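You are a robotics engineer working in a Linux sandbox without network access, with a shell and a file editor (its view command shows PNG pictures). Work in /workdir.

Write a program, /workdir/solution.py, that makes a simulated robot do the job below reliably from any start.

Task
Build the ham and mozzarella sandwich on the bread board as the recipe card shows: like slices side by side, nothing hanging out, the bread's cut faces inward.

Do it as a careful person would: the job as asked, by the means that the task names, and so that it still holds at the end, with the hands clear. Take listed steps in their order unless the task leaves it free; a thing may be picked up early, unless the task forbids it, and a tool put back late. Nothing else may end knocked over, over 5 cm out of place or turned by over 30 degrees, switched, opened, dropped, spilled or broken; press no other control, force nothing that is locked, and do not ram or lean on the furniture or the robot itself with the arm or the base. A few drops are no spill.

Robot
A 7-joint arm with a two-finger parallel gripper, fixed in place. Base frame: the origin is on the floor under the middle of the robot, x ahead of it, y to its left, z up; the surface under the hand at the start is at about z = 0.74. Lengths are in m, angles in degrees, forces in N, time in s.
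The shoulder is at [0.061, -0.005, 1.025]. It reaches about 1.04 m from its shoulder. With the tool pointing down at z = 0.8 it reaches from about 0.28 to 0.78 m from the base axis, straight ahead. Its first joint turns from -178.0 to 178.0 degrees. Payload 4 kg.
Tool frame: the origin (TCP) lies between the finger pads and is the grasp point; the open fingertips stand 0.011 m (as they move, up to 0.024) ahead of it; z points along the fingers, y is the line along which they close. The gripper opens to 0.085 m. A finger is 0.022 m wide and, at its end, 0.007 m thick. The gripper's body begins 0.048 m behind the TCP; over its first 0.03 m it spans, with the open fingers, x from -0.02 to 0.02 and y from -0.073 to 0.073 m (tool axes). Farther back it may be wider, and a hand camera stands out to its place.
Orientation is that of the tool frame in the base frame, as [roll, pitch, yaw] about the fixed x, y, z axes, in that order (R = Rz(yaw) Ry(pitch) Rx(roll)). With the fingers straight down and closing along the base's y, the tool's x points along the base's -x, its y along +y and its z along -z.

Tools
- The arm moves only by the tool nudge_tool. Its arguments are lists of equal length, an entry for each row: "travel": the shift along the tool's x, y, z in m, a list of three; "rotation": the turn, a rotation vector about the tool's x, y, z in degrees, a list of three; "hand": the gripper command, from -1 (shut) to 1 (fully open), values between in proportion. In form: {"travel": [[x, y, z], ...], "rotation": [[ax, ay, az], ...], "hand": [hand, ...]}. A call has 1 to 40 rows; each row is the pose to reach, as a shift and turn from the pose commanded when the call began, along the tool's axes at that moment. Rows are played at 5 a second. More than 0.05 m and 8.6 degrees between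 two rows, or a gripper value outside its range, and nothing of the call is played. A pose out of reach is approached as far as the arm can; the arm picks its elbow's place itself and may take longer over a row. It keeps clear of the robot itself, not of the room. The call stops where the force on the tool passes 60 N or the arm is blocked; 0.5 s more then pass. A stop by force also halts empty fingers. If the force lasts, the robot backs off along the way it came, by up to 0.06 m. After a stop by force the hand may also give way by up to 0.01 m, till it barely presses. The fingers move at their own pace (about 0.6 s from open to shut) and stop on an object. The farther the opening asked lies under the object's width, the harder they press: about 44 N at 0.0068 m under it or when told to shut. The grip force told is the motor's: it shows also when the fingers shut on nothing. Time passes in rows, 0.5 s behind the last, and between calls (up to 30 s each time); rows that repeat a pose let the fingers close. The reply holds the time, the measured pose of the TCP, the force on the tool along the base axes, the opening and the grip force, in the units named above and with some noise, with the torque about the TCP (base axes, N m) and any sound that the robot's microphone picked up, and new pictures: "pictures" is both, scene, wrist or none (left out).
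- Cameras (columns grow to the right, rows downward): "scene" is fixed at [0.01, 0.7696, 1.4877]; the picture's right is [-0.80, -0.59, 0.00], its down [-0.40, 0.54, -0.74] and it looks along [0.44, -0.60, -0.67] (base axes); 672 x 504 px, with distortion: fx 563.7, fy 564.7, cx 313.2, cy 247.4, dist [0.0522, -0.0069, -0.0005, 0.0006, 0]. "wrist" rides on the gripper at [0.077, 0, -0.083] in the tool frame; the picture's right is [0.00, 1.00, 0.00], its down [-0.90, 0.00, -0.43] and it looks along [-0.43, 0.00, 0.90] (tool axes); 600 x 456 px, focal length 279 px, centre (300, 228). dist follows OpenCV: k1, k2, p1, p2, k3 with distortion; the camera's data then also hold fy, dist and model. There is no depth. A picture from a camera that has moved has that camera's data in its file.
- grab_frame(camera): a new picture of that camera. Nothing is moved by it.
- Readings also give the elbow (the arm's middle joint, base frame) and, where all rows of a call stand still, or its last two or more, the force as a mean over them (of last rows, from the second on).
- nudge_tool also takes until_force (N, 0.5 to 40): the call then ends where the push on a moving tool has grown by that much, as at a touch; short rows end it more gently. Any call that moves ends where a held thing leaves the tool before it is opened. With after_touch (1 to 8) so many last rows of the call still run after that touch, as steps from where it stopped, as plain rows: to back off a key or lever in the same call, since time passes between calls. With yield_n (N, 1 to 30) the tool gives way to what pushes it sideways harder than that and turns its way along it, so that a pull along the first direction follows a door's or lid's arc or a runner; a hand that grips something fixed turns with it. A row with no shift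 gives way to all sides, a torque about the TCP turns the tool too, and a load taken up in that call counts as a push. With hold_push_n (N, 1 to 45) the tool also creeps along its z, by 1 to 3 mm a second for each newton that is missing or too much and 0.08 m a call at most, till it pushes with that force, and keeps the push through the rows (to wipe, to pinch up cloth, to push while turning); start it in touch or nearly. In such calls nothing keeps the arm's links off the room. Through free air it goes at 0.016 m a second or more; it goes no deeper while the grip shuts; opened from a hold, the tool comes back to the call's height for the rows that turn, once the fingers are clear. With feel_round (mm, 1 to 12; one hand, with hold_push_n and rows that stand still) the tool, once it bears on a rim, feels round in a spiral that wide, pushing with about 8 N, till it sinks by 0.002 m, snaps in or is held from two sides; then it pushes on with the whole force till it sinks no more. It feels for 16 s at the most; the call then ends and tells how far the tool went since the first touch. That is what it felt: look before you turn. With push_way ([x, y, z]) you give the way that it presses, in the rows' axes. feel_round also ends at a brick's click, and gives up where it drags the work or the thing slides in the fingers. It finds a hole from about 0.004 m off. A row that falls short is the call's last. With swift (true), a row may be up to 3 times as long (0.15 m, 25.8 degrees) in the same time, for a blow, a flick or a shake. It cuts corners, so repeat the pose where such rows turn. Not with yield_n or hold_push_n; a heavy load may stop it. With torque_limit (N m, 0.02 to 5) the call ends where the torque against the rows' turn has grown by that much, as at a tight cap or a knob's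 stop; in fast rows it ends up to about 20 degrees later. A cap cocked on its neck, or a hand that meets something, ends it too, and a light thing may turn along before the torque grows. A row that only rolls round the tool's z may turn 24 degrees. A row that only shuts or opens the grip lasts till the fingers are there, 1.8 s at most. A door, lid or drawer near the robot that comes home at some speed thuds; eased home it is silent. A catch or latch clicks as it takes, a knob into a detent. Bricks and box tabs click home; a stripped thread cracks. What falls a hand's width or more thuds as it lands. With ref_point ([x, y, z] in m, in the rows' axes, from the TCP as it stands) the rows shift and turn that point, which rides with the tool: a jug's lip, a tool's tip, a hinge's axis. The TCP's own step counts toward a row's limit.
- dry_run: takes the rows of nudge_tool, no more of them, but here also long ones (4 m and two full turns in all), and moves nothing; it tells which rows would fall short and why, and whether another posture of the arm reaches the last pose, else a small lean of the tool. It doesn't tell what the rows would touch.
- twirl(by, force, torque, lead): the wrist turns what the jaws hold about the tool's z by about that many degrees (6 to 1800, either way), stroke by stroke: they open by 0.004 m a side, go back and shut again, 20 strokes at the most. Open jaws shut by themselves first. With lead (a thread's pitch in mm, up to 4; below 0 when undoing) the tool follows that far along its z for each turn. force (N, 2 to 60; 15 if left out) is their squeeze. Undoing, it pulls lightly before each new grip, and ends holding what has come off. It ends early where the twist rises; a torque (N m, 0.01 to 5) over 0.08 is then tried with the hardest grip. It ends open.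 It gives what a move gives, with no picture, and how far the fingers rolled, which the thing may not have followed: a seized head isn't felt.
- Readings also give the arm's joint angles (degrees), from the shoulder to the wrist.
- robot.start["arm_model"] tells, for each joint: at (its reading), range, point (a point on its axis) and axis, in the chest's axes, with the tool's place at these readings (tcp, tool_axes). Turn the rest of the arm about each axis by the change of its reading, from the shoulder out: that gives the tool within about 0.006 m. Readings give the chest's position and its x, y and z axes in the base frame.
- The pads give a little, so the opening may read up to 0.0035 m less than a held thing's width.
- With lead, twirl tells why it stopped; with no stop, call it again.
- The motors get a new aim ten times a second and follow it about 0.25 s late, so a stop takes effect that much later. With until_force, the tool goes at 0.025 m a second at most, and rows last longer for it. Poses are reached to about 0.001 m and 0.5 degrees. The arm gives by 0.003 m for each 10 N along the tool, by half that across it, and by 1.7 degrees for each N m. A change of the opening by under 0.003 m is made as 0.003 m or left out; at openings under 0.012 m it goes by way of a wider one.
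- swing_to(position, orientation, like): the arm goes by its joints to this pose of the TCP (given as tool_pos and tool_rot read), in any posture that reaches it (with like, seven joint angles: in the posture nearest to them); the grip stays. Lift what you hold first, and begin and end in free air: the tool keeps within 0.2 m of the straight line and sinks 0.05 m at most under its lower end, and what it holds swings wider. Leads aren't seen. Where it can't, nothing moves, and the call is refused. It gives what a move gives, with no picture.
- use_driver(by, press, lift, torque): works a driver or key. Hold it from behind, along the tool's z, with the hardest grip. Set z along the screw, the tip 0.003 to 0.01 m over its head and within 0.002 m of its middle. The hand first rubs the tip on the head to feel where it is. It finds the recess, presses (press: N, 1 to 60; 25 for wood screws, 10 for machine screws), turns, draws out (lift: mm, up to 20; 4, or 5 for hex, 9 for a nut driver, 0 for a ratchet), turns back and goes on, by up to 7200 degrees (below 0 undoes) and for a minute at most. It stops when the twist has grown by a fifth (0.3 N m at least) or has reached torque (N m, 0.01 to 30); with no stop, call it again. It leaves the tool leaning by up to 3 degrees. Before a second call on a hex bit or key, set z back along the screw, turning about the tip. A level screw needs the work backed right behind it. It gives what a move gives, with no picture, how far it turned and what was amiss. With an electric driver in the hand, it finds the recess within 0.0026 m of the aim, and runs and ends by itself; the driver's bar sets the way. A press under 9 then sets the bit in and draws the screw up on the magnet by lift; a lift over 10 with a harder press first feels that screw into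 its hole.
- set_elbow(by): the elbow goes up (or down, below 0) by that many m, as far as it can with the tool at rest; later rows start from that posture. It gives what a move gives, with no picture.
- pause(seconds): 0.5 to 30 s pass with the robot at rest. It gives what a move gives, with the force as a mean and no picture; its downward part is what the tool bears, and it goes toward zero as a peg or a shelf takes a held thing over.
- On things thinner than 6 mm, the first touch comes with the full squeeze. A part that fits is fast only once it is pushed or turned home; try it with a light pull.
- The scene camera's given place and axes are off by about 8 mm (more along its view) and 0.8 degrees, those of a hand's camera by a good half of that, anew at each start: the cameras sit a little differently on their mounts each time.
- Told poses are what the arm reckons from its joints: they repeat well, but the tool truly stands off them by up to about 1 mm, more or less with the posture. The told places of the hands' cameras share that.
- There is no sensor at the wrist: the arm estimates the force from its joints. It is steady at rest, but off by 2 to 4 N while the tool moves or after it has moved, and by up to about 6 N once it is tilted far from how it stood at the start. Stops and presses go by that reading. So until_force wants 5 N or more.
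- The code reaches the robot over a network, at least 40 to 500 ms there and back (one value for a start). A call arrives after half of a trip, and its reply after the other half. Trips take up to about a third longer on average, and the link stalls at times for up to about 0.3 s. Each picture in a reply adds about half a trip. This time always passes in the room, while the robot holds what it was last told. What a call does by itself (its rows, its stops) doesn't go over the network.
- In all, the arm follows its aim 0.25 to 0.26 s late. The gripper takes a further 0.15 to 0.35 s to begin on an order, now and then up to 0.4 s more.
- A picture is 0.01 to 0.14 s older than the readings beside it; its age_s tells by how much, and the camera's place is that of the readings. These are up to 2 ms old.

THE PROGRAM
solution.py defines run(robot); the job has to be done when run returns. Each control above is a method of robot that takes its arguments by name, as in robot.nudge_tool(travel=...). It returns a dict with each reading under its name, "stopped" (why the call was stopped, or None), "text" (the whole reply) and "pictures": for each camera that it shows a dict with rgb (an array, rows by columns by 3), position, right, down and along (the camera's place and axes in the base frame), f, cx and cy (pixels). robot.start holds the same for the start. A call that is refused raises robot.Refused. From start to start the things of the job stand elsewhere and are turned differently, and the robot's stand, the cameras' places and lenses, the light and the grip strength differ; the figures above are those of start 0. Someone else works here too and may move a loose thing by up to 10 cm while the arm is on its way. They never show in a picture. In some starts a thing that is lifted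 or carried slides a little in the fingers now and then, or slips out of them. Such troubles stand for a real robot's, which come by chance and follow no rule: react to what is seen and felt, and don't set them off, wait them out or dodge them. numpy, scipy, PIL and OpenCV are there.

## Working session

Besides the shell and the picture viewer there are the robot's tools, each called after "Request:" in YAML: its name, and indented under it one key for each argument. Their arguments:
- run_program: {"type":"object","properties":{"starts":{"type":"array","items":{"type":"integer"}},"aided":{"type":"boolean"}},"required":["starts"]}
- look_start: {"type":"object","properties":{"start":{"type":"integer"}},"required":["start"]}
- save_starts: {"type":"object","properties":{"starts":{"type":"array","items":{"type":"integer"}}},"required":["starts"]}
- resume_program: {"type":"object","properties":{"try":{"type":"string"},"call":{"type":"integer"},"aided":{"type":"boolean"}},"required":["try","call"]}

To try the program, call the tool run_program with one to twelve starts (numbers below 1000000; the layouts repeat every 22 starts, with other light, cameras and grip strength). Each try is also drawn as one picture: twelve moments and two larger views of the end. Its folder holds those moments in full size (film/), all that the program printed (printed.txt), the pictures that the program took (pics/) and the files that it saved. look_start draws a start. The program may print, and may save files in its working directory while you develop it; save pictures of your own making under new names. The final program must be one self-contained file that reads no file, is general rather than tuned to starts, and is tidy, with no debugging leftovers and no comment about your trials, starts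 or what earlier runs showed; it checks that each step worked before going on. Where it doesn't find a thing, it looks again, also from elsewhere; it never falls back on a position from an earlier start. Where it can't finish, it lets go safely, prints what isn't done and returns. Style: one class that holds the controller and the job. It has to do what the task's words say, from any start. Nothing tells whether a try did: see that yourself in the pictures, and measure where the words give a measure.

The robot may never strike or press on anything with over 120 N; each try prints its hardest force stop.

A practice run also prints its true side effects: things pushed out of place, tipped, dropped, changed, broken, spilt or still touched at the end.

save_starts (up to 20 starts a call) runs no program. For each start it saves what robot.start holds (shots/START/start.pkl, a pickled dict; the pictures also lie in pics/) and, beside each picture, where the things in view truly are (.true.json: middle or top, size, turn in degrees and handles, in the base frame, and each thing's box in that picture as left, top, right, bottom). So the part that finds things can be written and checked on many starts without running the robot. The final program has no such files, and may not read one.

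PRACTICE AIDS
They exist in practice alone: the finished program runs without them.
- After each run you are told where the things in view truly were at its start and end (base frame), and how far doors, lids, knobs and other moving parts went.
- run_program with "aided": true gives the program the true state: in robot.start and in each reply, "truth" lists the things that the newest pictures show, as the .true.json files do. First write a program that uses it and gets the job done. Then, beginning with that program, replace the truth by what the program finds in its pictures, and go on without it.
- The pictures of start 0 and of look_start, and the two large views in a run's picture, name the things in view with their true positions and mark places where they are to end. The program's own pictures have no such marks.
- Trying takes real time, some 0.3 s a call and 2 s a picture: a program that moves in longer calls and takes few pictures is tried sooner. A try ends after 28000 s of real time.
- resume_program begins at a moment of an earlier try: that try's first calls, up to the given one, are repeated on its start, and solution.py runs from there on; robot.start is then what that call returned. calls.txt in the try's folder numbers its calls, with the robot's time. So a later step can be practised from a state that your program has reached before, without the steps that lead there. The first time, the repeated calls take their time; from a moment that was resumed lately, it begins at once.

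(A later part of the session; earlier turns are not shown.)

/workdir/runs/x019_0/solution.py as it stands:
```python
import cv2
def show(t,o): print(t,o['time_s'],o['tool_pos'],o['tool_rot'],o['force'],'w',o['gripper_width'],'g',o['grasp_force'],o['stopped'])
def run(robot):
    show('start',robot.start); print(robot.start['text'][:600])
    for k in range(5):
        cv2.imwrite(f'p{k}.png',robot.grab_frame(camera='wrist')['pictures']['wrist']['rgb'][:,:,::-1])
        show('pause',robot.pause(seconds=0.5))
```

```bash
cd /workdir; sed -n 620,900p src/sol.py
```

```text
        if piece.name == COURGETTE:
            # It dents easily, so the jaws first only centre it.
            self.hand(handling.narrow + 0.001)
        for opening in narrow - handling.notch * np.arange(12):
            # The jaws make no small steps, so a tighter grip starts from a wider opening.
            if self.opening < opening + 0.004:
                self.hand(opening + 0.007)
            self.hand(opening)
            if self.squeeze() > 0.45:
                return True
        return False

    def feels(self, name):
        if name in SHEETS:
            return self.reply['gripper_width'] > 0.0012
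        return self.reply['grasp_force'] > 0.6 or self.squeeze() > 0.25

    def in_hand(self, picture, name, grip, z):
        """How far ahead of the fingertips, which are at height z, the held piece's middle is; None if it is not
        held as it should be."""
        handling = HANDLING[name]
        tcp, rotation = self.pose()
        tips = (tcp + rotation.apply([0, 0, self.tip(self.opening)]))[:2]
        if not self.feels(name):
            return None
        if name in SHEETS or name == MOZZARELLA:
            return 0
        guess = Sighting(name, tips, grip.heading, z - handling.tips, 0.9 if name in (BOTTOM, TOP) else 0.98)
        for ahead in (0, 0.008, -0.008, 0.016, -0.016):
            piece = self.trace(picture, guess._replace(xy=tips + ahead * self.way(grip.heading)))
            if piece:
                slid = self.local(piece.xy, guess)[0]
                return slid if abs(slid) > 0.0035 else 0
        return None

    def set_down(self, name, grip, floor):
        """Lays the held piece on a surface so that the grip is at its place, lets go and lifts the hand."""
        handling = HANDLING[name]
        if name in SHEETS:
            self.drape(grip, floor)
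        else:
            self.move(grip, max(self.headroom(grip.xy), floor + 0.018) + handling.tips, step=0.03, within=0.0007)
            self.move(grip, floor + handling.tips + 0.0008, step=0.005, within=0.002)
            self.hand(handling.wide)
        self.holding = None
        self.rise(0.04)

    def drape(self, grip, floor):
        """Lowers a hanging sheet while moving toward its pinched end, so that it unrolls flat."""
        way, rotation = grip.side * self.way(grip.heading - 90), self.attitude(grip.heading, grip.tilt)
        end = grip.xy - 0.0075 * way

        def row(along, height, opening=0.0):
            return self.over(grip._replace(xy=end + along * way), floor + height, opening), rotation, opening

        self.move(grip._replace(xy=end - 0.042 * way), floor + FLAP + 0.005, step=0.03, within=0.0007)
        self.play([row(-0.042 * left, 0.008 + 0.046 * left) for left in np.linspace(1, 0, 11)])
        self.play([row(0, 0.0045)])
        self.play([row(opening / 3, 0.0045, opening) for opening in np.repeat([0.014, 0.028], 3)])
        self.hand(0.028)

    def stands(self, picture, thing):
        """Whether a thing is still where it was."""
        again = self.trace(picture, thing)
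        if thing.name == BOARD or again and thing.name not in SHEETS:
            return bool(again) and np.linalg.norm(again.xy - thing.xy) < 0.005
        inside = self.put(self.outline(LOOKS[thing.name])[0] * 0.5, thing.xy, thing.yaw)
        return self.share(picture, thing.name, inside, thing.base + HANDLING[thing.name].height) > 0.7

    def lies_rumpled(self, picture):
        """Whether a sheet that shows no clear outline still covers its seat without hanging out."""
        return self.stands(picture, self.seat()) and not self.hangs_out(picture, self.seat())

    def hangs_out(self, picture, piece):
        """Whether the piece's colour shows well beyond the roll."""
        shape, outward = self.outline(LOOKS[BOTTOM])
        beyond = self.put(shape + outward * 0.016, self.roll.xy, self.roll.yaw)
        return self.share(picture, piece.name, beyond, piece.base) > 0.03

    def bare(self, picture):
        """The part of the roll's place where the board shows."""
        shape = self.outline(LOOKS[BOTTOM])[0]
        inside = self.put(np.vstack([shape * 0.4, shape * 0.8]), self.roll.xy, self.roll.yaw)
        return self.share(picture, BOARD, inside, self.level())

    def stack_stands(self, picture):
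        return self.stands(picture, self.laid[-1]) if self.laid else self.bare(picture) > 0.7

    def carry(self, piece, grip, floor):
        """Carries the held piece to beside its seat, checks hand and stack from there, and lays it."""
        name, seat = piece.name, self.seat()
        goal = self.laying_grip(grip, seat)
        lift = FLAP if name in SHEETS else HANDLING[name].tips
        self.holding, self.lost_at = (name, grip, floor), None
        watched = self.laid[-1].xy if name in SHEETS else self.roll.xy
        stops = self.put(np.array([[-0.03, 0.08], [-0.03, -0.08]]), watched, goal.heading)
        beside = min((goal._replace(xy=xy) for xy in stops),
                     key=lambda stop: np.linalg.norm(stop.xy - SHOULDER[:2]) + 0.2 * np.linalg.norm(stop.xy - grip.xy))
        low, high = self.headroom(grip.xy) + lift, self.headroom(seat.xy) + lift
        self.move(grip, low, step=0.015)
        if self.in_hand(self.snap(), name, grip, low) is None:
            self.failed.append(grip)
            self.give_back()
            return
        if not self.near_stack(grip.xy):
            gate = goal._replace(xy=self.roll.xy + 0.17 * self.way(self.bearing(grip.xy - self.roll.xy)))
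            self.move(gate, low, step=0.03)
            self.move(gate, high, step=0.015)
        self.move(beside, high, step=0.03, within=0.001)
        picture = self.snap()
        ahead = self.in_hand(picture, name, beside, high)
        if ahead is None:
            if self.lost_at is not None:
                self.spots[name].insert(0, self.lost_at)
            self.give_back()
        elif not self.reviewed and not self.stack_stands(picture):
            self.give_back()
            self.review()
        else:
            self.set_down(name, goal._replace(xy=goal.xy - ahead * self.way(goal.heading)), seat.base)
            self.spots[name][0] = seat.xy
            self.layings[len(self.laid)] += 1
            self.failed, self.reviewed = [], False
            if not self.stands(self.view(seat.xy, 0.09), self.board):
                self.spots[name][0] = self.follow_board(seat).xy

    def give_back(self):
        """Sets what is still held down where it was taken from; opens the hand if it is empty."""
        name, grip, floor = self.holding
        lift = FLAP if name in SHEETS else HANDLING[name].tips
        if self.feels(name):
            self.move(grip, max(self.headroom(self.pose()[0][:2]), self.headroom(grip.xy)) + lift, step=0.03)
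            self.set_down(name, grip, floor)
        self.holding = None
        self.hand(OPEN)

    def drag(self, piece):
        """Presses lightly on a piece that lies too far out or hemmed in and draws it to free room within reach."""
        handling, azimuth = HANDLING[piece.name], self.azimuth(piece.xy)
        top = piece.base + handling.height
        grip = self.stance(Grip(piece.xy + 0.01 * self.way(azimuth), azimuth, 10, 0), top, 50)
        if not grip:
            raise RuntimeError(f'the {piece.name} lies out of reach')
        picture = self.view(piece.xy - 0.03 * self.way(azimuth), 0.16)
        again = self.trace(picture, piece)
        if not again and piece.name not in SHEETS or again and np.linalg.norm(again.xy - piece.xy) > 0.008:
            return
        clutter, (shape, outward) = self.clutter(picture, piece), self.outline(LOOKS[piece.name])
        aslant = self.nearest(azimuth - piece.yaw, 0) if piece.name == COURGETTE else 0

        def cost(option):
            shift, turn = option
            later = Grip(piece.xy + shift, self.nearest(piece.yaw + turn, azimuth), handling.tilt * 0.75, 0)
            border = np.array([self.put(shape + outward * 0.007, piece.xy + shift * part, piece.yaw + turn * part)
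                               for part in (0.5, 0.75, 1, 1)])
            blocked = sum(self.sample(picture, clutter, points, piece.base).sum() * weight
                          for points, weight in ((border, 0.006), (self.footprints(later, handling), 0.002)))
            excess = self.overreach(self.over(later, piece.base, 0), self.attitude(later.heading, later.tilt))
            return blocked + 15 * max(excess + 0.006, 0) + np.linalg.norm(shift) + abs(turn) / 1000

        shift, turn = min(((distance * self.way(veer), np.clip(aslant, -most, most)) for most in (0, 10, 20)
                           for distance in np.arange(0.02, 0.12, 0.01) for veer in range(0, 360, 12)), key=cost)
        goal = grip._replace(xy=piece.xy + shift + 0.01 * self.way(azimuth + turn), heading=azimuth + turn)
        self.opening = 0.018
        self.move(grip, max(self.headroom(grip.xy), top + 0.012))
        top = self.touch(grip, top)
        self.rise(-0.0015)
        if piece.name in SHEETS:
            self.play(self.path(self.over(goal, top, self.opening), goal.heading, goal.tilt, 0.004), hold_push_n=4)
        else:
            self.move(goal, top - 0.0005, step=0.006)
        self.rise(0.03)
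        self.spots[piece.name][0], self.failed = piece.xy + shift, []

    # The job

    def seated(self, piece):
        """Whether a piece lies on its seat; a little more is allowed each time it has been laid anew."""
        handling, seat = HANDLING[piece.name], self.seat()
        slack = 1 + 0.4 * max(self.layings[len(self.laid)] - 1, 0)
        return (np.linalg.norm(piece.xy - seat.xy) < handling.off * slack
                and abs(self.nearest(piece.yaw - seat.yaw, 0)) <= handling.askew * slack)

    def accept(self, piece, picture):
        """Counts a piece as laid; its like, if it has been pushed off its own seat, is to be laid again."""
        self.spots[piece.name].pop(0)
        if self.laid and self.laid[-1].name == piece.name and piece.name != HAM and not self.stack_stands(picture):
            self.spots[piece.name].insert(0, self.laid.pop().xy)
        self.laid.append(piece)
        self.failed = []
        if piece.name == BOTTOM:
            self.roll = piece._replace(yaw=self.nearest(piece.yaw, self.roll.yaw))

    def move_along(self, before, after, piece):
        """Notes that the stack has moved as a thing did; returns where that leaves a piece on it."""
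        turn = self.nearest(after.yaw - before.yaw, 0)
        piece, self.roll, *self.laid = (
            part._replace(xy=self.put(part.xy - before.xy, after.xy, turn), yaw=part.yaw + turn)
            for part in [piece, self.roll] + self.laid)
        return piece

    def follow_board(self, piece):
        """Finds the board again and notes how it has moved; returns where that leaves a piece on it."""
        before, (self.board, _) = self.board, self.locate(BOARD)
        if np.linalg.norm(self.board.xy - before.xy) < 0.004:
            return piece
        return self.move_along(before, self.board, piece)

    def review(self):
        """Finds board and stack again after they have been moved, and takes off the list what is no longer laid."""
        self.reviewed = True
        if not self.laid:
            self.find_board()
            return
        self.follow_board(self.roll)
        while self.laid:
            last, picture = self.laid[-1], self.view(self.roll.xy, 0.13)
            if self.stack_stands(picture):
                return
            moved = self.bare(picture) > 0.15 and self.search(picture, last.name, last.xy, 0.11, last.base)
            if moved:
                self.move_along(last, min(moved, key=lambda piece: np.linalg.norm(piece.xy - last.xy)), last)
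                return
            self.spots[last.name].insert(0, self.laid.pop().xy)

    def advance(self):
        """Looks for the recipe's next piece and brings it one step nearer to lying on its seat."""
        name = RECIPE[len(self.laid)][0]
        piece, picture = self.locate(name)
        if self.seated(piece):
            self.accept(piece, picture)
            return
        self.tries[len(self.laid)] += 1
        if self.tries[len(self.laid)] > TRIES:
            raise RuntimeError(f'the {name} will not come to lie on its seat')
        grip = self.choose_grip(piece, picture)
        if not grip or len(self.failed) >= 2 + 2 * (name in SHEETS) and not self.on_stack(piece.xy):
            self.drag(piece)
            return
        lowered = self.lower_around(piece, grip)
        if lowered and self.close_on(piece, *lowered):
            self.carry(piece, *lowered)
        elif lowered:
            self.failed.append(grip)
            self.hand(HANDLING[name].wide)
            self.rise(0.04)

    def withdraw(self):
        """Lets go of what is held and lifts the hand clear."""
        try:
            if self.holding:
                self.give_back()
            self.hand(min(self.opening + 0.02, OPEN))
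            self.rise(0.06)
            spot = SHOULDER[:2] + 0.45 * self.way(self.azimuth(self.pose()[0]))
            self.move(Grip(spot, self.azimuth(spot), 0, 0), self.table + 0.26)
        except (RuntimeError, self.robot.Refused) as trouble:
            print(f'The hand could not be withdrawn: {trouble}.')

    def run(self):
        try:
            self.prepare()
            while len(self.laid) < len(RECIPE):
                self.advance()
            picture = self.view(self.roll.xy, 0.13)
            untidy = {piece.name for piece in self.laid if piece.name in SHEETS and self.hangs_out(picture, piece)}
            print(f'Not done: {" and ".join(untidy)} hanging out.' if untidy else 'The sandwich is built.')
        except (RuntimeError, self.robot.Refused) as trouble:
            print(f'Stopped: {trouble}. Not laid: {", ".join(name for name, _ in RECIPE[len(self.laid):])}.')
        self.withdraw()


def run(robot):
    SandwichMaker(robot).run()
```

Request:
run_program:
  starts: [100,101,102,103,104,105,106,107,108,109]
  aided: false

```text
start 100: the program ran to its end; ended at 576 s after 352 calls; force stops 0; side effects: none; picture: runs/042_start100/film.png
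truly, at the start (base frame, m): roll bottom middle [0.369, 0.488, 0.753], turned -90.0 degrees; courgette slice middle [0.539, 0.488, 0.747], turned -90.0 degrees; tomato slice middle [0.426, -0.1, 0.748], turned -37.0 degrees; tomato slice middle [0.431, -0.208, 0.748], turned 13.0 degrees; mozzarella slice middle [0.498, -0.096, 0.749]; mozzarella slice middle [0.503, -0.205, 0.749]; ham slice middle [0.576, -0.093, 0.745], its own corners [[0.547, -0.062, 0.745], [0.55, -0.126, 0.745], [0.605, -0.124, 0.745], [0.602, -0.059, 0.745]], 100% lying open; ham slice middle [0.58, -0.201, 0.745], its own corners [[0.551, -0.17, 0.745], [0.554, -0.234, 0.745], [0.609, -0.232, 0.745], [0.607, -0.167, 0.745]], 100% lying open; rocket leaf middle [0.646, -0.09, 0.745], its own corners [[0.632, -0.066, 0.745], [0.634, -0.115, 0.745], [0.66, -0.114, 0.745], [0.658, -0.065, 0.745]], 100% lying open; rocket leaf middle [0.65, -0.198, 0.745], its own corners [[0.636, -0.174, 0.746], [0.639, -0.223, 0.746], [0.664, -0.222, 0.746], [0.662, -0.173, 0.746]], 100% lying open; roll top middle [0.454, 0.488, 0.756], turned -90.0 degrees; bread board middle [0.505, 0.148, 0.748], turned 172.0 degrees; blue platter middle [0.541, -0.149, 0.745], turned -87.0 degrees
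truly, at the end (base frame, m): roll bottom middle [0.504, 0.149, 0.765], turned 172.0 degrees; courgette slice middle [0.503, 0.15, 0.778], turned 172.0 degrees; tomato slice middle [0.475, 0.155, 0.785], turned -75.0 degrees; tomato slice middle [0.533, 0.146, 0.785], turned 34.0 degrees; ham slice middle [0.464, 0.16, 0.796], its own corners [[0.493, 0.188, 0.798], [0.437, 0.186, 0.787], [0.443, 0.132, 0.784], [0.495, 0.132, 0.798]], 92% lying open; ham slice middle [0.535, 0.145, 0.798], its own corners [[0.499, 0.124, 0.795], [0.561, 0.113, 0.796], [0.571, 0.166, 0.796], [0.511, 0.176, 0.789]], 100% lying open; rocket leaf middle [0.472, 0.144, 0.801], its own corners [[0.444, 0.146, 0.802], [0.486, 0.121, 0.8], [0.5, 0.143, 0.801], [0.457, 0.168, 0.802]], 100% lying open; roll top middle [0.502, 0.151, 0.814], turned 170.0 degrees; bread board middle [0.505, 0.148, 0.748], turned 172.0 degrees; recipe card middle [0.829, 0.232, 0.873], turned -94.0 degrees; blue platter middle [0.541, -0.149, 0.745], turned -87.0 degrees; blue platter middle [0.474, 0.488, 0.745], turned -90.0 degrees
The sandwich is built.

start 101: the program ran to its end; ended at 466 s after 361 calls; force stops 0; side effects: none; picture: runs/042_start101/film.png
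truly, at the start (base frame, m): roll bottom middle [0.409, 0.464, 0.753], turned -92.0 degrees; courgette slice middle [0.579, 0.457, 0.747], turned -92.0 degrees; tomato slice middle [0.398, -0.086, 0.748], turned -47.0 degrees; tomato slice middle [0.386, -0.193, 0.748], turned 3.0 degrees; mozzarella slice middle [0.47, -0.094, 0.749]; mozzarella slice middle [0.458, -0.201, 0.749]; ham slice middle [0.547, -0.103, 0.745], its own corners [[0.523, -0.068, 0.745], [0.516, -0.131, 0.745], [0.571, -0.138, 0.745], [0.579, -0.074, 0.745]], 100% lying open; ham slice middle [0.535, -0.21, 0.745], its own corners [[0.51, -0.175, 0.745], [0.504, -0.239, 0.745], [0.558, -0.245, 0.745], [0.566, -0.181, 0.745]], 100% lying open; rocket leaf middle [0.616, -0.111, 0.745], its own corners [[0.606, -0.085, 0.745], [0.601, -0.134, 0.745], [0.627, -0.137, 0.745], [0.632, -0.088, 0.745]], 100% lying open; rocket leaf middle [0.604, -0.218, 0.745], its own corners [[0.594, -0.192, 0.746], [0.589, -0.241, 0.746], [0.614, -0.244, 0.746], [0.62, -0.195, 0.746]], 100% lying open; roll top middle [0.494, 0.46, 0.756], turned -92.0 degrees; bread board middle [0.509, 0.17, 0.748], turned 159.0 degrees; blue platter middle [0.514, 0.46, 0.745], turned -92.0 degrees; recipe card middle [0.818, 0.142, 0.873], turned -97.0 degrees
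truly, at the end (base frame, m): roll bottom middle [0.511, 0.168, 0.765], turned 159.0 degrees; courgette slice middle [0.512, 0.167, 0.778], turned 159.0 degrees; tomato slice middle [0.483, 0.177, 0.785], turned -38.0 degrees; tomato slice middle [0.537, 0.157, 0.785], turned 13.0 degrees; ham slice middle [0.474, 0.181, 0.797], its own corners [[0.435, 0.171, 0.791], [0.489, 0.142, 0.798], [0.515, 0.191, 0.798], [0.459, 0.218, 0.789]], 100% lying open; ham slice middle [0.54, 0.155, 0.798], its own corners [[0.501, 0.142, 0.794], [0.559, 0.118, 0.795], [0.579, 0.169, 0.795], [0.522, 0.192, 0.793]], 100% lying open; roll top middle [0.511, 0.166, 0.815], turned 159.0 degrees; bread board middle [0.509, 0.17, 0.748], turned 159.0 degrees; recipe card middle [0.818, 0.142, 0.873], turned -97.0 degrees; blue platter middle [0.514, 0.46, 0.745], turned -92.0 degrees; blue platter middle [0.504, -0.152, 0.745], turned -97.0 degrees
The sandwich is built.

start 102: the program ran to its end; ended at 657 s after 423 calls; force stops 0; side effects: none; picture: runs/042_start102/film.png
truly, at the start (base frame, m): roll bottom middle [0.504, 0.583, 0.753], turned -91.0 degrees; courgette slice middle [0.674, 0.582, 0.747], turned -91.0 degrees; tomato slice middle [0.544, -0.039, 0.748], turned -48.0 degrees; tomato slice middle [0.529, -0.146, 0.748], turned 2.0 degrees; mozzarella slice middle [0.615, -0.049, 0.749]; mozzarella slice middle [0.601, -0.156, 0.749]; ham slice middle [0.692, -0.06, 0.745], its own corners [[0.67, -0.024, 0.745], [0.661, -0.087, 0.745], [0.716, -0.096, 0.745], [0.725, -0.031, 0.745]], 100% lying open; ham slice middle [0.678, -0.167, 0.745], its own corners [[0.654, -0.13, 0.745], [0.646, -0.194, 0.745], [0.7, -0.202, 0.745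], [0.71, -0.138, 0.745]], 100% lying open; rocket leaf middle [0.762, -0.069, 0.745], its own corners [[0.752, -0.043, 0.745], [0.746, -0.092, 0.745], [0.771, -0.096, 0.745], [0.778, -0.046, 0.745]], 100% lying open; rocket leaf middle [0.747, -0.176, 0.745], its own corners [[0.737, -0.15, 0.746], [0.731, -0.198, 0.746], [0.756, -0.202, 0.746], [0.763, -0.153, 0.746]], 100% lying open; roll top middle [0.589, 0.582, 0.756], turned -91.0 degrees; bread board middle [0.672, 0.263, 0.748], turned -62.0 degrees
truly, at the end (base frame, m): roll bottom middle [0.673, 0.262, 0.765], turned 117.0 degrees; courgette slice middle [0.673, 0.262, 0.778], turned 117.0 degrees; ham slice middle [0.687, 0.233, 0.798], its own corners [[0.648, 0.248, 0.796], [0.678, 0.193, 0.795], [0.726, 0.218, 0.796], [0.696, 0.273, 0.796]], 100% lying open; ham slice middle [0.658, 0.288, 0.797], its own corners [[0.62, 0.305, 0.793], [0.646, 0.25, 0.795], [0.695, 0.273, 0.792], [0.669, 0.326, 0.79]], 98% lying open; roll top middle [0.674, 0.26, 0.815], turned 117.0 degrees; bread board middle [0.672, 0.263, 0.748], turned -62.0 degrees; blue platter middle [0.648, -0.108, 0.745], turned -98.0 degrees
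The sandwich is built.

start 103: the program ran to its end; ended at 511 s after 359 calls; force stops 0; side effects: none; picture: runs/042_start103/film.png
truly, at the start (base frame, m): roll bottom middle [0.475, 0.444, 0.753], turned -86.0 degrees; courgette slice middle [0.644, 0.455, 0.747], turned -86.0 degrees; tomato slice middle [0.452, -0.162, 0.748], turned -36.0 degrees; tomato slice middle [0.46, -0.27, 0.748], turned 14.0 degrees; mozzarella slice middle [0.524, -0.157, 0.749]; mozzarella slice middle [0.533, -0.265, 0.749]; ham slice middle [0.602, -0.151, 0.745], its own corners [[0.572, -0.121, 0.745], [0.577, -0.185, 0.745], [0.632, -0.181, 0.745], [0.627, -0.116, 0.745]], 100% lying open; ham slice middle [0.61, -0.259, 0.745], its own corners [[0.579, -0.228, 0.745], [0.585, -0.292, 0.745], [0.639, -0.288, 0.745], [0.635, -0.224, 0.745]], 100% lying open; rocket leaf middle [0.671, -0.146, 0.745], its own corners [[0.657, -0.122, 0.745], [0.66, -0.171, 0.745], [0.686, -0.169, 0.745], [0.683, -0.12, 0.745]], 100% lying open; rocket leaf middle [0.68, -0.253, 0.745], its own corners [[0.665, -0.229, 0.746], [0.669, -0.278, 0.746], [0.694, -0.277, 0.746], [0.691, -0.228, 0.746]], 100% lying open; roll top middle [0.559, 0.449, 0.756], turned -86.0 degrees; bread board middle [0.523, 0.117, 0.748], turned -173.0 degrees; blue platter middle [0.569, -0.208, 0.745], turned -86.0 degrees
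truly, at the end (base frame, m): roll bottom middle [0.524, 0.117, 0.765], turned -174.0 degrees; courgette slice middle [0.525, 0.118, 0.778], turned -173.0 degrees; tomato slice middle [0.496, 0.114, 0.785], turned -6.0 degrees; tomato slice middle [0.552, 0.12, 0.785], turned 11.0 degrees; mozzarella slice middle [0.552, 0.121, 0.794]; mozzarella slice middle [0.492, 0.114, 0.794]; ham slice middle [0.556, 0.124, 0.797], its own corners [[0.583, 0.152, 0.788], [0.524, 0.15, 0.796], [0.526, 0.095, 0.797], [0.585, 0.1, 0.789]], 97% lying open; ham slice middle [0.491, 0.117, 0.798], its own corners [[0.52, 0.148, 0.795], [0.458, 0.14, 0.794], [0.464, 0.087, 0.797], [0.524, 0.094, 0.792]], 100% lying open; roll top middle [0.525, 0.117, 0.815], turned -174.0 degrees; bread board middle [0.523, 0.117, 0.748], turned -173.0 degrees; blue platter middle [0.569, -0.208, 0.745], turned -86.0 degrees; recipe card middle [0.886, 0.224, 0.873], turned -95.0 degrees; blue platter middle [0.579, 0.451, 0.745], turned -86.0 degrees
The sandwich is built.

start 104: the program ran to its end; ended at 542 s after 390 calls; force stops 0; side effects: none; picture: runs/042_start104/film.png
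truly, at the start (base frame, m): roll bottom middle [0.534, 0.455, 0.753], turned -102.0 degrees; courgette slice middle [0.7, 0.419, 0.747], turned -102.0 degrees; tomato slice middle [0.571, -0.112, 0.748], turned -38.0 degrees; tomato slice middle [0.575, -0.22, 0.748], turned 12.0 degrees; mozzarella slice middle [0.643, -0.109, 0.749]; mozzarella slice middle [0.648, -0.217, 0.749]; ham slice middle [0.721, -0.106, 0.745], its own corners [[0.692, -0.075, 0.745], [0.695, -0.139, 0.745], [0.75, -0.137, 0.745], [0.747, -0.072, 0.745]], 100% lying open; ham slice middle [0.725, -0.214, 0.745], its own corners [[0.696, -0.182, 0.745], [0.699, -0.247, 0.745], [0.754, -0.244, 0.745], [0.752, -0.18, 0.745]], 100% lying open; rocket leaf middle [0.791, -0.103, 0.745], its own corners [[0.777, -0.079, 0.745], [0.779, -0.128, 0.745], [0.805, -0.127, 0.745], [0.803, -0.077, 0.745]], 100% lying open; rocket leaf middle [0.795, -0.211, 0.745], its own corners [[0.781, -0.186, 0.746], [0.783, -0.235, 0.746], [0.809, -0.234, 0.746], [0.807, -0.185, 0.746]], 100% lying open; roll top middle [0.617, 0.437, 0.756], turned -102.0 degrees; bread board middle [0.666, 0.143, 0.748], turned 170.0 degrees; blue platter middle [0.637, 0.433, 0.745], turned -102.0 degrees
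truly, at the end (base frame, m): roll bottom middle [0.666, 0.143, 0.765], turned 170.0 degrees; courgette slice middle [0.665, 0.142, 0.778], turned 171.0 degrees; tomato slice middle [0.636, 0.147, 0.785], turned -35.0 degrees; tomato slice middle [0.693, 0.138, 0.785], turned 26.0 degrees; ham slice middle [0.696, 0.138, 0.798], its own corners [[0.659, 0.119, 0.795], [0.72, 0.104, 0.795], [0.733, 0.157, 0.794], [0.672, 0.171, 0.793]], 100% lying open; ham slice middle [0.633, 0.149, 0.798], its own corners [[0.598, 0.127, 0.794], [0.658, 0.118, 0.793], [0.667, 0.171, 0.796], [0.607, 0.18, 0.791]], 98% lying open; rocket leaf middle [0.698, 0.13, 0.802], its own corners [[0.725, 0.133, 0.801], [0.681, 0.148, 0.803], [0.672, 0.127, 0.801], [0.715, 0.109, 0.8]], 100% lying open; rocket leaf middle [0.622, 0.153, 0.802], its own corners [[0.595, 0.145, 0.807], [0.643, 0.136, 0.806], [0.647, 0.161, 0.802], [0.6, 0.167, 0.8]], 100% lying open; roll top middle [0.668, 0.145, 0.817], turned 171.0 degrees; bread board middle [0.666, 0.143, 0.748], turned 170.0 degrees; blue platter middle [0.686, -0.161, 0.745], turned -88.0 degrees; blue platter middle [0.637, 0.433, 0.745], turned -102.0 degrees
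The sandwich is built.

start 105: the program ran to its end; ended at 499 s after 384 calls; force stops 0; side effects: none; picture: runs/042_start105/film.png
truly, at the start (base frame, m): roll bottom middle [0.469, 0.55, 0.753], turned -100.0 degrees; courgette slice middle [0.636, 0.521, 0.747], turned -100.0 degrees; tomato slice middle [0.455, -0.013, 0.748], turned -42.0 degrees; tomato slice middle [0.451, -0.121, 0.748], turned 8.0 degrees; mozzarella slice middle [0.527, -0.016, 0.749]; mozzarella slice middle [0.523, -0.124, 0.749]; ham slice middle [0.605, -0.02, 0.745], its own corners [[0.579, 0.014, 0.745], [0.576, -0.05, 0.745], [0.632, -0.053, 0.745], [0.634, 0.012, 0.745]], 100% lying open; ham slice middle [0.601, -0.127, 0.745], its own corners [[0.574, -0.094, 0.745], [0.572, -0.158, 0.745], [0.626, -0.16, 0.745], [0.63, -0.096, 0.745]], 100% lying open; rocket leaf middle [0.675, -0.022, 0.745], its own corners [[0.663, 0.002, 0.745], [0.661, -0.046, 0.745], [0.687, -0.048, 0.745], [0.689, 0.002, 0.745]], 100% lying open; rocket leaf middle [0.67, -0.13, 0.745], its own corners [[0.658, -0.105, 0.746], [0.657, -0.154, 0.746], [0.682, -0.155, 0.746], [0.685, -0.106, 0.746]], 100% lying open; roll top middle [0.552, 0.536, 0.756], turned -100.0 degrees; bread board middle [0.515, 0.231, 0.748], turned 171.0 degrees; blue platter middle [0.566, -0.072, 0.745], turned -92.0 degrees
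truly, at the end (base frame, m): roll bottom middle [0.516, 0.229, 0.765], turned 172.0 degrees; courgette slice middle [0.517, 0.228, 0.778], turned 172.0 degrees; ham slice middle [0.549, 0.221, 0.798], its own corners [[0.585, 0.242, 0.794], [0.524, 0.253, 0.796], [0.514, 0.2, 0.794], [0.575, 0.188, 0.793]], 100% lying open; ham slice middle [0.478, 0.233, 0.796], its own corners [[0.448, 0.209, 0.786], [0.504, 0.203, 0.798], [0.511, 0.257, 0.798], [0.459, 0.263, 0.783]], 91% lying open; roll top middle [0.517, 0.227, 0.815], turned 172.0 degrees; bread board middle [0.515, 0.231, 0.748], turned 171.0 degrees; blue platter middle [0.566, -0.072, 0.745], turned -92.0 degrees; blue platter middle [0.572, 0.532, 0.745], turned -100.0 degrees
The sandwich is built.

start 106: the program ran to its end; ended at 484 s after 351 calls; force stops 0; side effects: none; picture: runs/042_start106/film.png
truly, at the start (base frame, m): roll bottom middle [0.465, 0.509, 0.753], turned -88.0 degrees; courgette slice middle [0.635, 0.516, 0.747], turned -88.0 degrees; tomato slice middle [0.436, -0.033, 0.748], turned -36.0 degrees; tomato slice middle [0.443, -0.14, 0.748], turned 14.0 degrees; mozzarella slice middle [0.507, -0.028, 0.749]; mozzarella slice middle [0.515, -0.136, 0.749]; ham slice middle [0.585, -0.023, 0.745], its own corners [[0.556, 0.007, 0.745], [0.56, -0.056, 0.745], [0.615, -0.053, 0.745], [0.611, 0.012, 0.745]], 100% lying open; ham slice middle [0.592, -0.13, 0.745], its own corners [[0.562, -0.1, 0.745], [0.567, -0.164, 0.745], [0.622, -0.16, 0.745], [0.618, -0.096, 0.745]], 100% lying open; rocket leaf middle [0.655, -0.018, 0.745], its own corners [[0.641, 0.005, 0.745], [0.644, -0.043, 0.745], [0.67, -0.042, 0.745], [0.667, 0.008, 0.745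]], 100% lying open; rocket leaf middle [0.662, -0.126, 0.745], its own corners [[0.647, -0.102, 0.746], [0.651, -0.151, 0.746], [0.676, -0.149, 0.746], [0.674, -0.1, 0.746]], 100% lying open; roll top middle [0.55, 0.513, 0.756], turned -88.0 degrees; bread board middle [0.554, 0.214, 0.748], turned 178.0 degrees; blue platter middle [0.552, -0.079, 0.745], turned -86.0 degrees
truly, at the end (base frame, m): roll bottom middle [0.553, 0.215, 0.765], turned 178.0 degrees; courgette slice middle [0.55, 0.217, 0.778], turned 178.0 degrees; ham slice middle [0.584, 0.214, 0.797], its own corners [[0.552, 0.188, 0.797], [0.611, 0.188, 0.79], [0.616, 0.241, 0.795], [0.555, 0.242, 0.791]], 100% lying open; ham slice middle [0.52, 0.22, 0.798], its own corners [[0.554, 0.244, 0.793], [0.492, 0.249, 0.794], [0.487, 0.195, 0.796], [0.549, 0.19, 0.794]], 100% lying open; roll top middle [0.552, 0.216, 0.815], turned 178.0 degrees; bread board middle [0.554, 0.214, 0.748], turned 178.0 degrees; blue platter middle [0.552, -0.079, 0.745], turned -86.0 degrees; blue platter middle [0.57, 0.514, 0.745], turned -88.0 degrees
The sandwich is built.

start 107: the program ran to its end; ended at 525 s after 387 calls; force stops 0; side effects: none; picture: runs/042_start107/film.png
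truly, at the start (base frame, m): roll bottom middle [0.491, 0.585, 0.753], turned -98.0 degrees; courgette slice middle [0.659, 0.56, 0.747], turned -98.0 degrees; tomato slice middle [0.519, -0.017, 0.748], turned -37.0 degrees; tomato slice middle [0.525, -0.125, 0.748], turned 13.0 degrees; mozzarella slice middle [0.591, -0.012, 0.749]; mozzarella slice middle [0.598, -0.12, 0.749]; ham slice middle [0.669, -0.008, 0.745], its own corners [[0.639, 0.022, 0.745], [0.643, -0.042, 0.745], [0.698, -0.039, 0.745], [0.695, 0.026, 0.745]], 100% lying open; ham slice middle [0.675, -0.116, 0.745], its own corners [[0.645, -0.085, 0.745], [0.649, -0.149, 0.745], [0.704, -0.146, 0.745], [0.701, -0.082, 0.745]], 100% lying open; rocket leaf middle [0.739, -0.004, 0.745], its own corners [[0.724, 0.019, 0.745], [0.727, -0.029, 0.745], [0.753, -0.028, 0.745], [0.75, 0.021, 0.745]], 100% lying open; rocket leaf middle [0.745, -0.112, 0.745], its own corners [[0.73, -0.088, 0.746], [0.733, -0.137, 0.746], [0.759, -0.135, 0.746], [0.757, -0.086, 0.746]], 100% lying open; roll top middle [0.575, 0.572, 0.756], turned -98.0 degrees; bread board middle [0.555, 0.245, 0.748], turned -84.0 degrees; blue platter middle [0.635, -0.064, 0.745], turned -87.0 degrees
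truly, at the end (base frame, m): roll bottom middle [0.555, 0.245, 0.765], turned -84.0 degrees; courgette slice middle [0.556, 0.242, 0.778], turned -84.0 degrees; tomato slice middle [0.559, 0.215, 0.785], turned 109.0 degrees; ham slice middle [0.559, 0.22, 0.798], its own corners [[0.53, 0.248, 0.794], [0.535, 0.187, 0.798], [0.59, 0.192, 0.797], [0.58, 0.25, 0.791]], 100% lying open; ham slice middle [0.551, 0.279, 0.797], its own corners [[0.521, 0.307, 0.792], [0.528, 0.248, 0.789], [0.58, 0.251, 0.794], [0.575, 0.312, 0.793]], 99% lying open; roll top middle [0.555, 0.244, 0.815], turned -84.0 degrees; bread board middle [0.555, 0.245, 0.748], turned -84.0 degrees; blue platter middle [0.635, -0.064, 0.745], turned -87.0 degrees
The sandwich is built.

start 108: the program ran to its end; ended at 541 s after 399 calls; force stops 0; side effects: none; picture: runs/042_start108/film.png
truly, at the start (base frame, m): roll bottom middle [0.505, 0.512, 0.753], turned -98.0 degrees; courgette slice middle [0.673, 0.49, 0.747], turned -98.0 degrees; tomato slice middle [0.509, -0.005, 0.748], turned -47.0 degrees; tomato slice middle [0.496, -0.112, 0.748], turned 3.0 degrees; mozzarella slice middle [0.581, -0.014, 0.749]; mozzarella slice middle [0.568, -0.121, 0.749]; ham slice middle [0.658, -0.023, 0.745], its own corners [[0.634, 0.012, 0.745], [0.627, -0.052, 0.745], [0.682, -0.059, 0.745], [0.69, 0.005, 0.745]], 100% lying open; ham slice middle [0.645, -0.131, 0.745], its own corners [[0.621, -0.095, 0.745], [0.614, -0.159, 0.745], [0.668, -0.165, 0.745], [0.676, -0.102, 0.745]], 100% lying open; rocket leaf middle [0.727, -0.032, 0.745], its own corners [[0.718, -0.006, 0.745], [0.712, -0.055, 0.745], [0.737, -0.058, 0.745], [0.743, -0.009, 0.745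]], 100% lying open; rocket leaf middle [0.714, -0.139, 0.745], its own corners [[0.704, -0.113, 0.746], [0.698, -0.162, 0.746], [0.724, -0.165, 0.746], [0.73, -0.116, 0.746]], 100% lying open; roll top middle [0.589, 0.501, 0.756], turned -98.0 degrees; bread board middle [0.549, 0.195, 0.748], turned 4.0 degrees; blue platter middle [0.609, 0.498, 0.745], turned -98.0 degrees
truly, at the end (base frame, m): roll bottom middle [0.551, 0.195, 0.765], turned -177.0 degrees; courgette slice middle [0.55, 0.195, 0.778], turned -177.0 degrees; tomato slice middle [0.579, 0.196, 0.785], turned -27.0 degrees; tomato slice middle [0.522, 0.193, 0.785], turned -58.0 degrees; ham slice middle [0.519, 0.19, 0.798], its own corners [[0.49, 0.161, 0.796], [0.55, 0.166, 0.793], [0.548, 0.219, 0.795], [0.485, 0.216, 0.795]], 100% lying open; ham slice middle [0.58, 0.198, 0.797], its own corners [[0.61, 0.227, 0.792], [0.55, 0.224, 0.791], [0.551, 0.17, 0.796], [0.612, 0.173, 0.794]], 100% lying open; rocket leaf middle [0.588, 0.186, 0.801], its own corners [[0.575, 0.162, 0.801], [0.614, 0.19, 0.798], [0.601, 0.211, 0.802], [0.56, 0.183, 0.801]], 100% lying open; roll top middle [0.552, 0.194, 0.814], turned -177.0 degrees; bread board middle [0.549, 0.195, 0.748], turned 4.0 degrees; blue platter middle [0.615, -0.072, 0.745], turned -97.0 degrees; blue platter middle [0.609, 0.498, 0.745], turned -98.0 degrees
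The sandwich is built.

start 109: the program ran to its end; ended at 521 s after 354 calls; force stops 0; side effects: none; picture: runs/042_start109/film.png
truly, at the start (base frame, m): roll bottom middle [0.398, 0.498, 0.753], turned -78.0 degrees; courgette slice middle [0.564, 0.533, 0.747], turned -78.0 degrees; tomato slice middle [0.418, -0.028, 0.748], turned -56.0 degrees; tomato slice middle [0.388, -0.132, 0.748], turned -6.0 degrees; mozzarella slice middle [0.487, -0.047, 0.749]; mozzarella slice middle [0.458, -0.151, 0.749]; ham slice middle [0.562, -0.069, 0.745], its own corners [[0.544, -0.03, 0.745], [0.527, -0.092, 0.745], [0.58, -0.107, 0.745], [0.598, -0.045, 0.745]], 100% lying open; ham slice middle [0.533, -0.172, 0.745], its own corners [[0.515, -0.133, 0.745], [0.498, -0.196, 0.745], [0.55, -0.21, 0.745], [0.569, -0.149, 0.745]], 100% lying open; rocket leaf middle [0.629, -0.088, 0.745], its own corners [[0.624, -0.061, 0.745], [0.611, -0.107, 0.745], [0.635, -0.115, 0.745], [0.649, -0.067, 0.745]], 100% lying open; rocket leaf middle [0.6, -0.191, 0.745], its own corners [[0.594, -0.164, 0.746], [0.581, -0.211, 0.746], [0.606, -0.218, 0.746], [0.62, -0.171, 0.746]], 100% lying open; roll top middle [0.481, 0.515, 0.756], turned -78.0 degrees; bread board middle [0.526, 0.216, 0.748], turned 20.0 degrees; blue platter middle [0.501, 0.519, 0.745], turned -78.0 degrees; blue platter middle [0.512, -0.11, 0.745], turned -106.0 degrees; recipe card middle [0.829, 0.191, 0.873], turned -84.0 degrees
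truly, at the end (base frame, m): roll bottom middle [0.524, 0.217, 0.765], turned -161.0 degrees; courgette slice middle [0.523, 0.218, 0.778], turned -161.0 degrees; tomato slice middle [0.552, 0.227, 0.785], turned -31.0 degrees; tomato slice middle [0.497, 0.208, 0.785], turned 35.0 degrees; ham slice middle [0.554, 0.227, 0.798], its own corners [[0.533, 0.192, 0.796], [0.589, 0.212, 0.791], [0.576, 0.263, 0.793], [0.515, 0.244, 0.796]], 100% lying open; ham slice middle [0.487, 0.205, 0.797], its own corners [[0.507, 0.241, 0.795], [0.449, 0.221, 0.789], [0.466, 0.169, 0.791], [0.526, 0.189, 0.797]], 100% lying open; roll top middle [0.522, 0.218, 0.814], turned -161.0 degrees; bread board middle [0.526, 0.216, 0.748], turned 20.0 degrees; recipe card middle [0.829, 0.191, 0.873], turned -84.0 degrees; blue platter middle [0.512, -0.11, 0.745], turned -106.0 degrees; blue platter middle [0.501, 0.519, 0.745], turned -78.0 degrees
The sandwich is built.
```

```bash
cd /workdir; cmp solution.py src/sol.py && echo same; ls runs/042_start100 runs/042_start100/film; ls runs/042_start100/pics | wc -l
```

```text
same
runs/042_start100:
calls.txt
film
film.png
pics
printed.txt
solution.py

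runs/042_start100/film:
00_0s.png
01_36s.png
02_62s.png
03_90s.png
04_118s.png
05_154s.png
06_202s.png
07_251s.png
08_311s.png
09_388s.png
10_480s.png
11_576s.png
168
```

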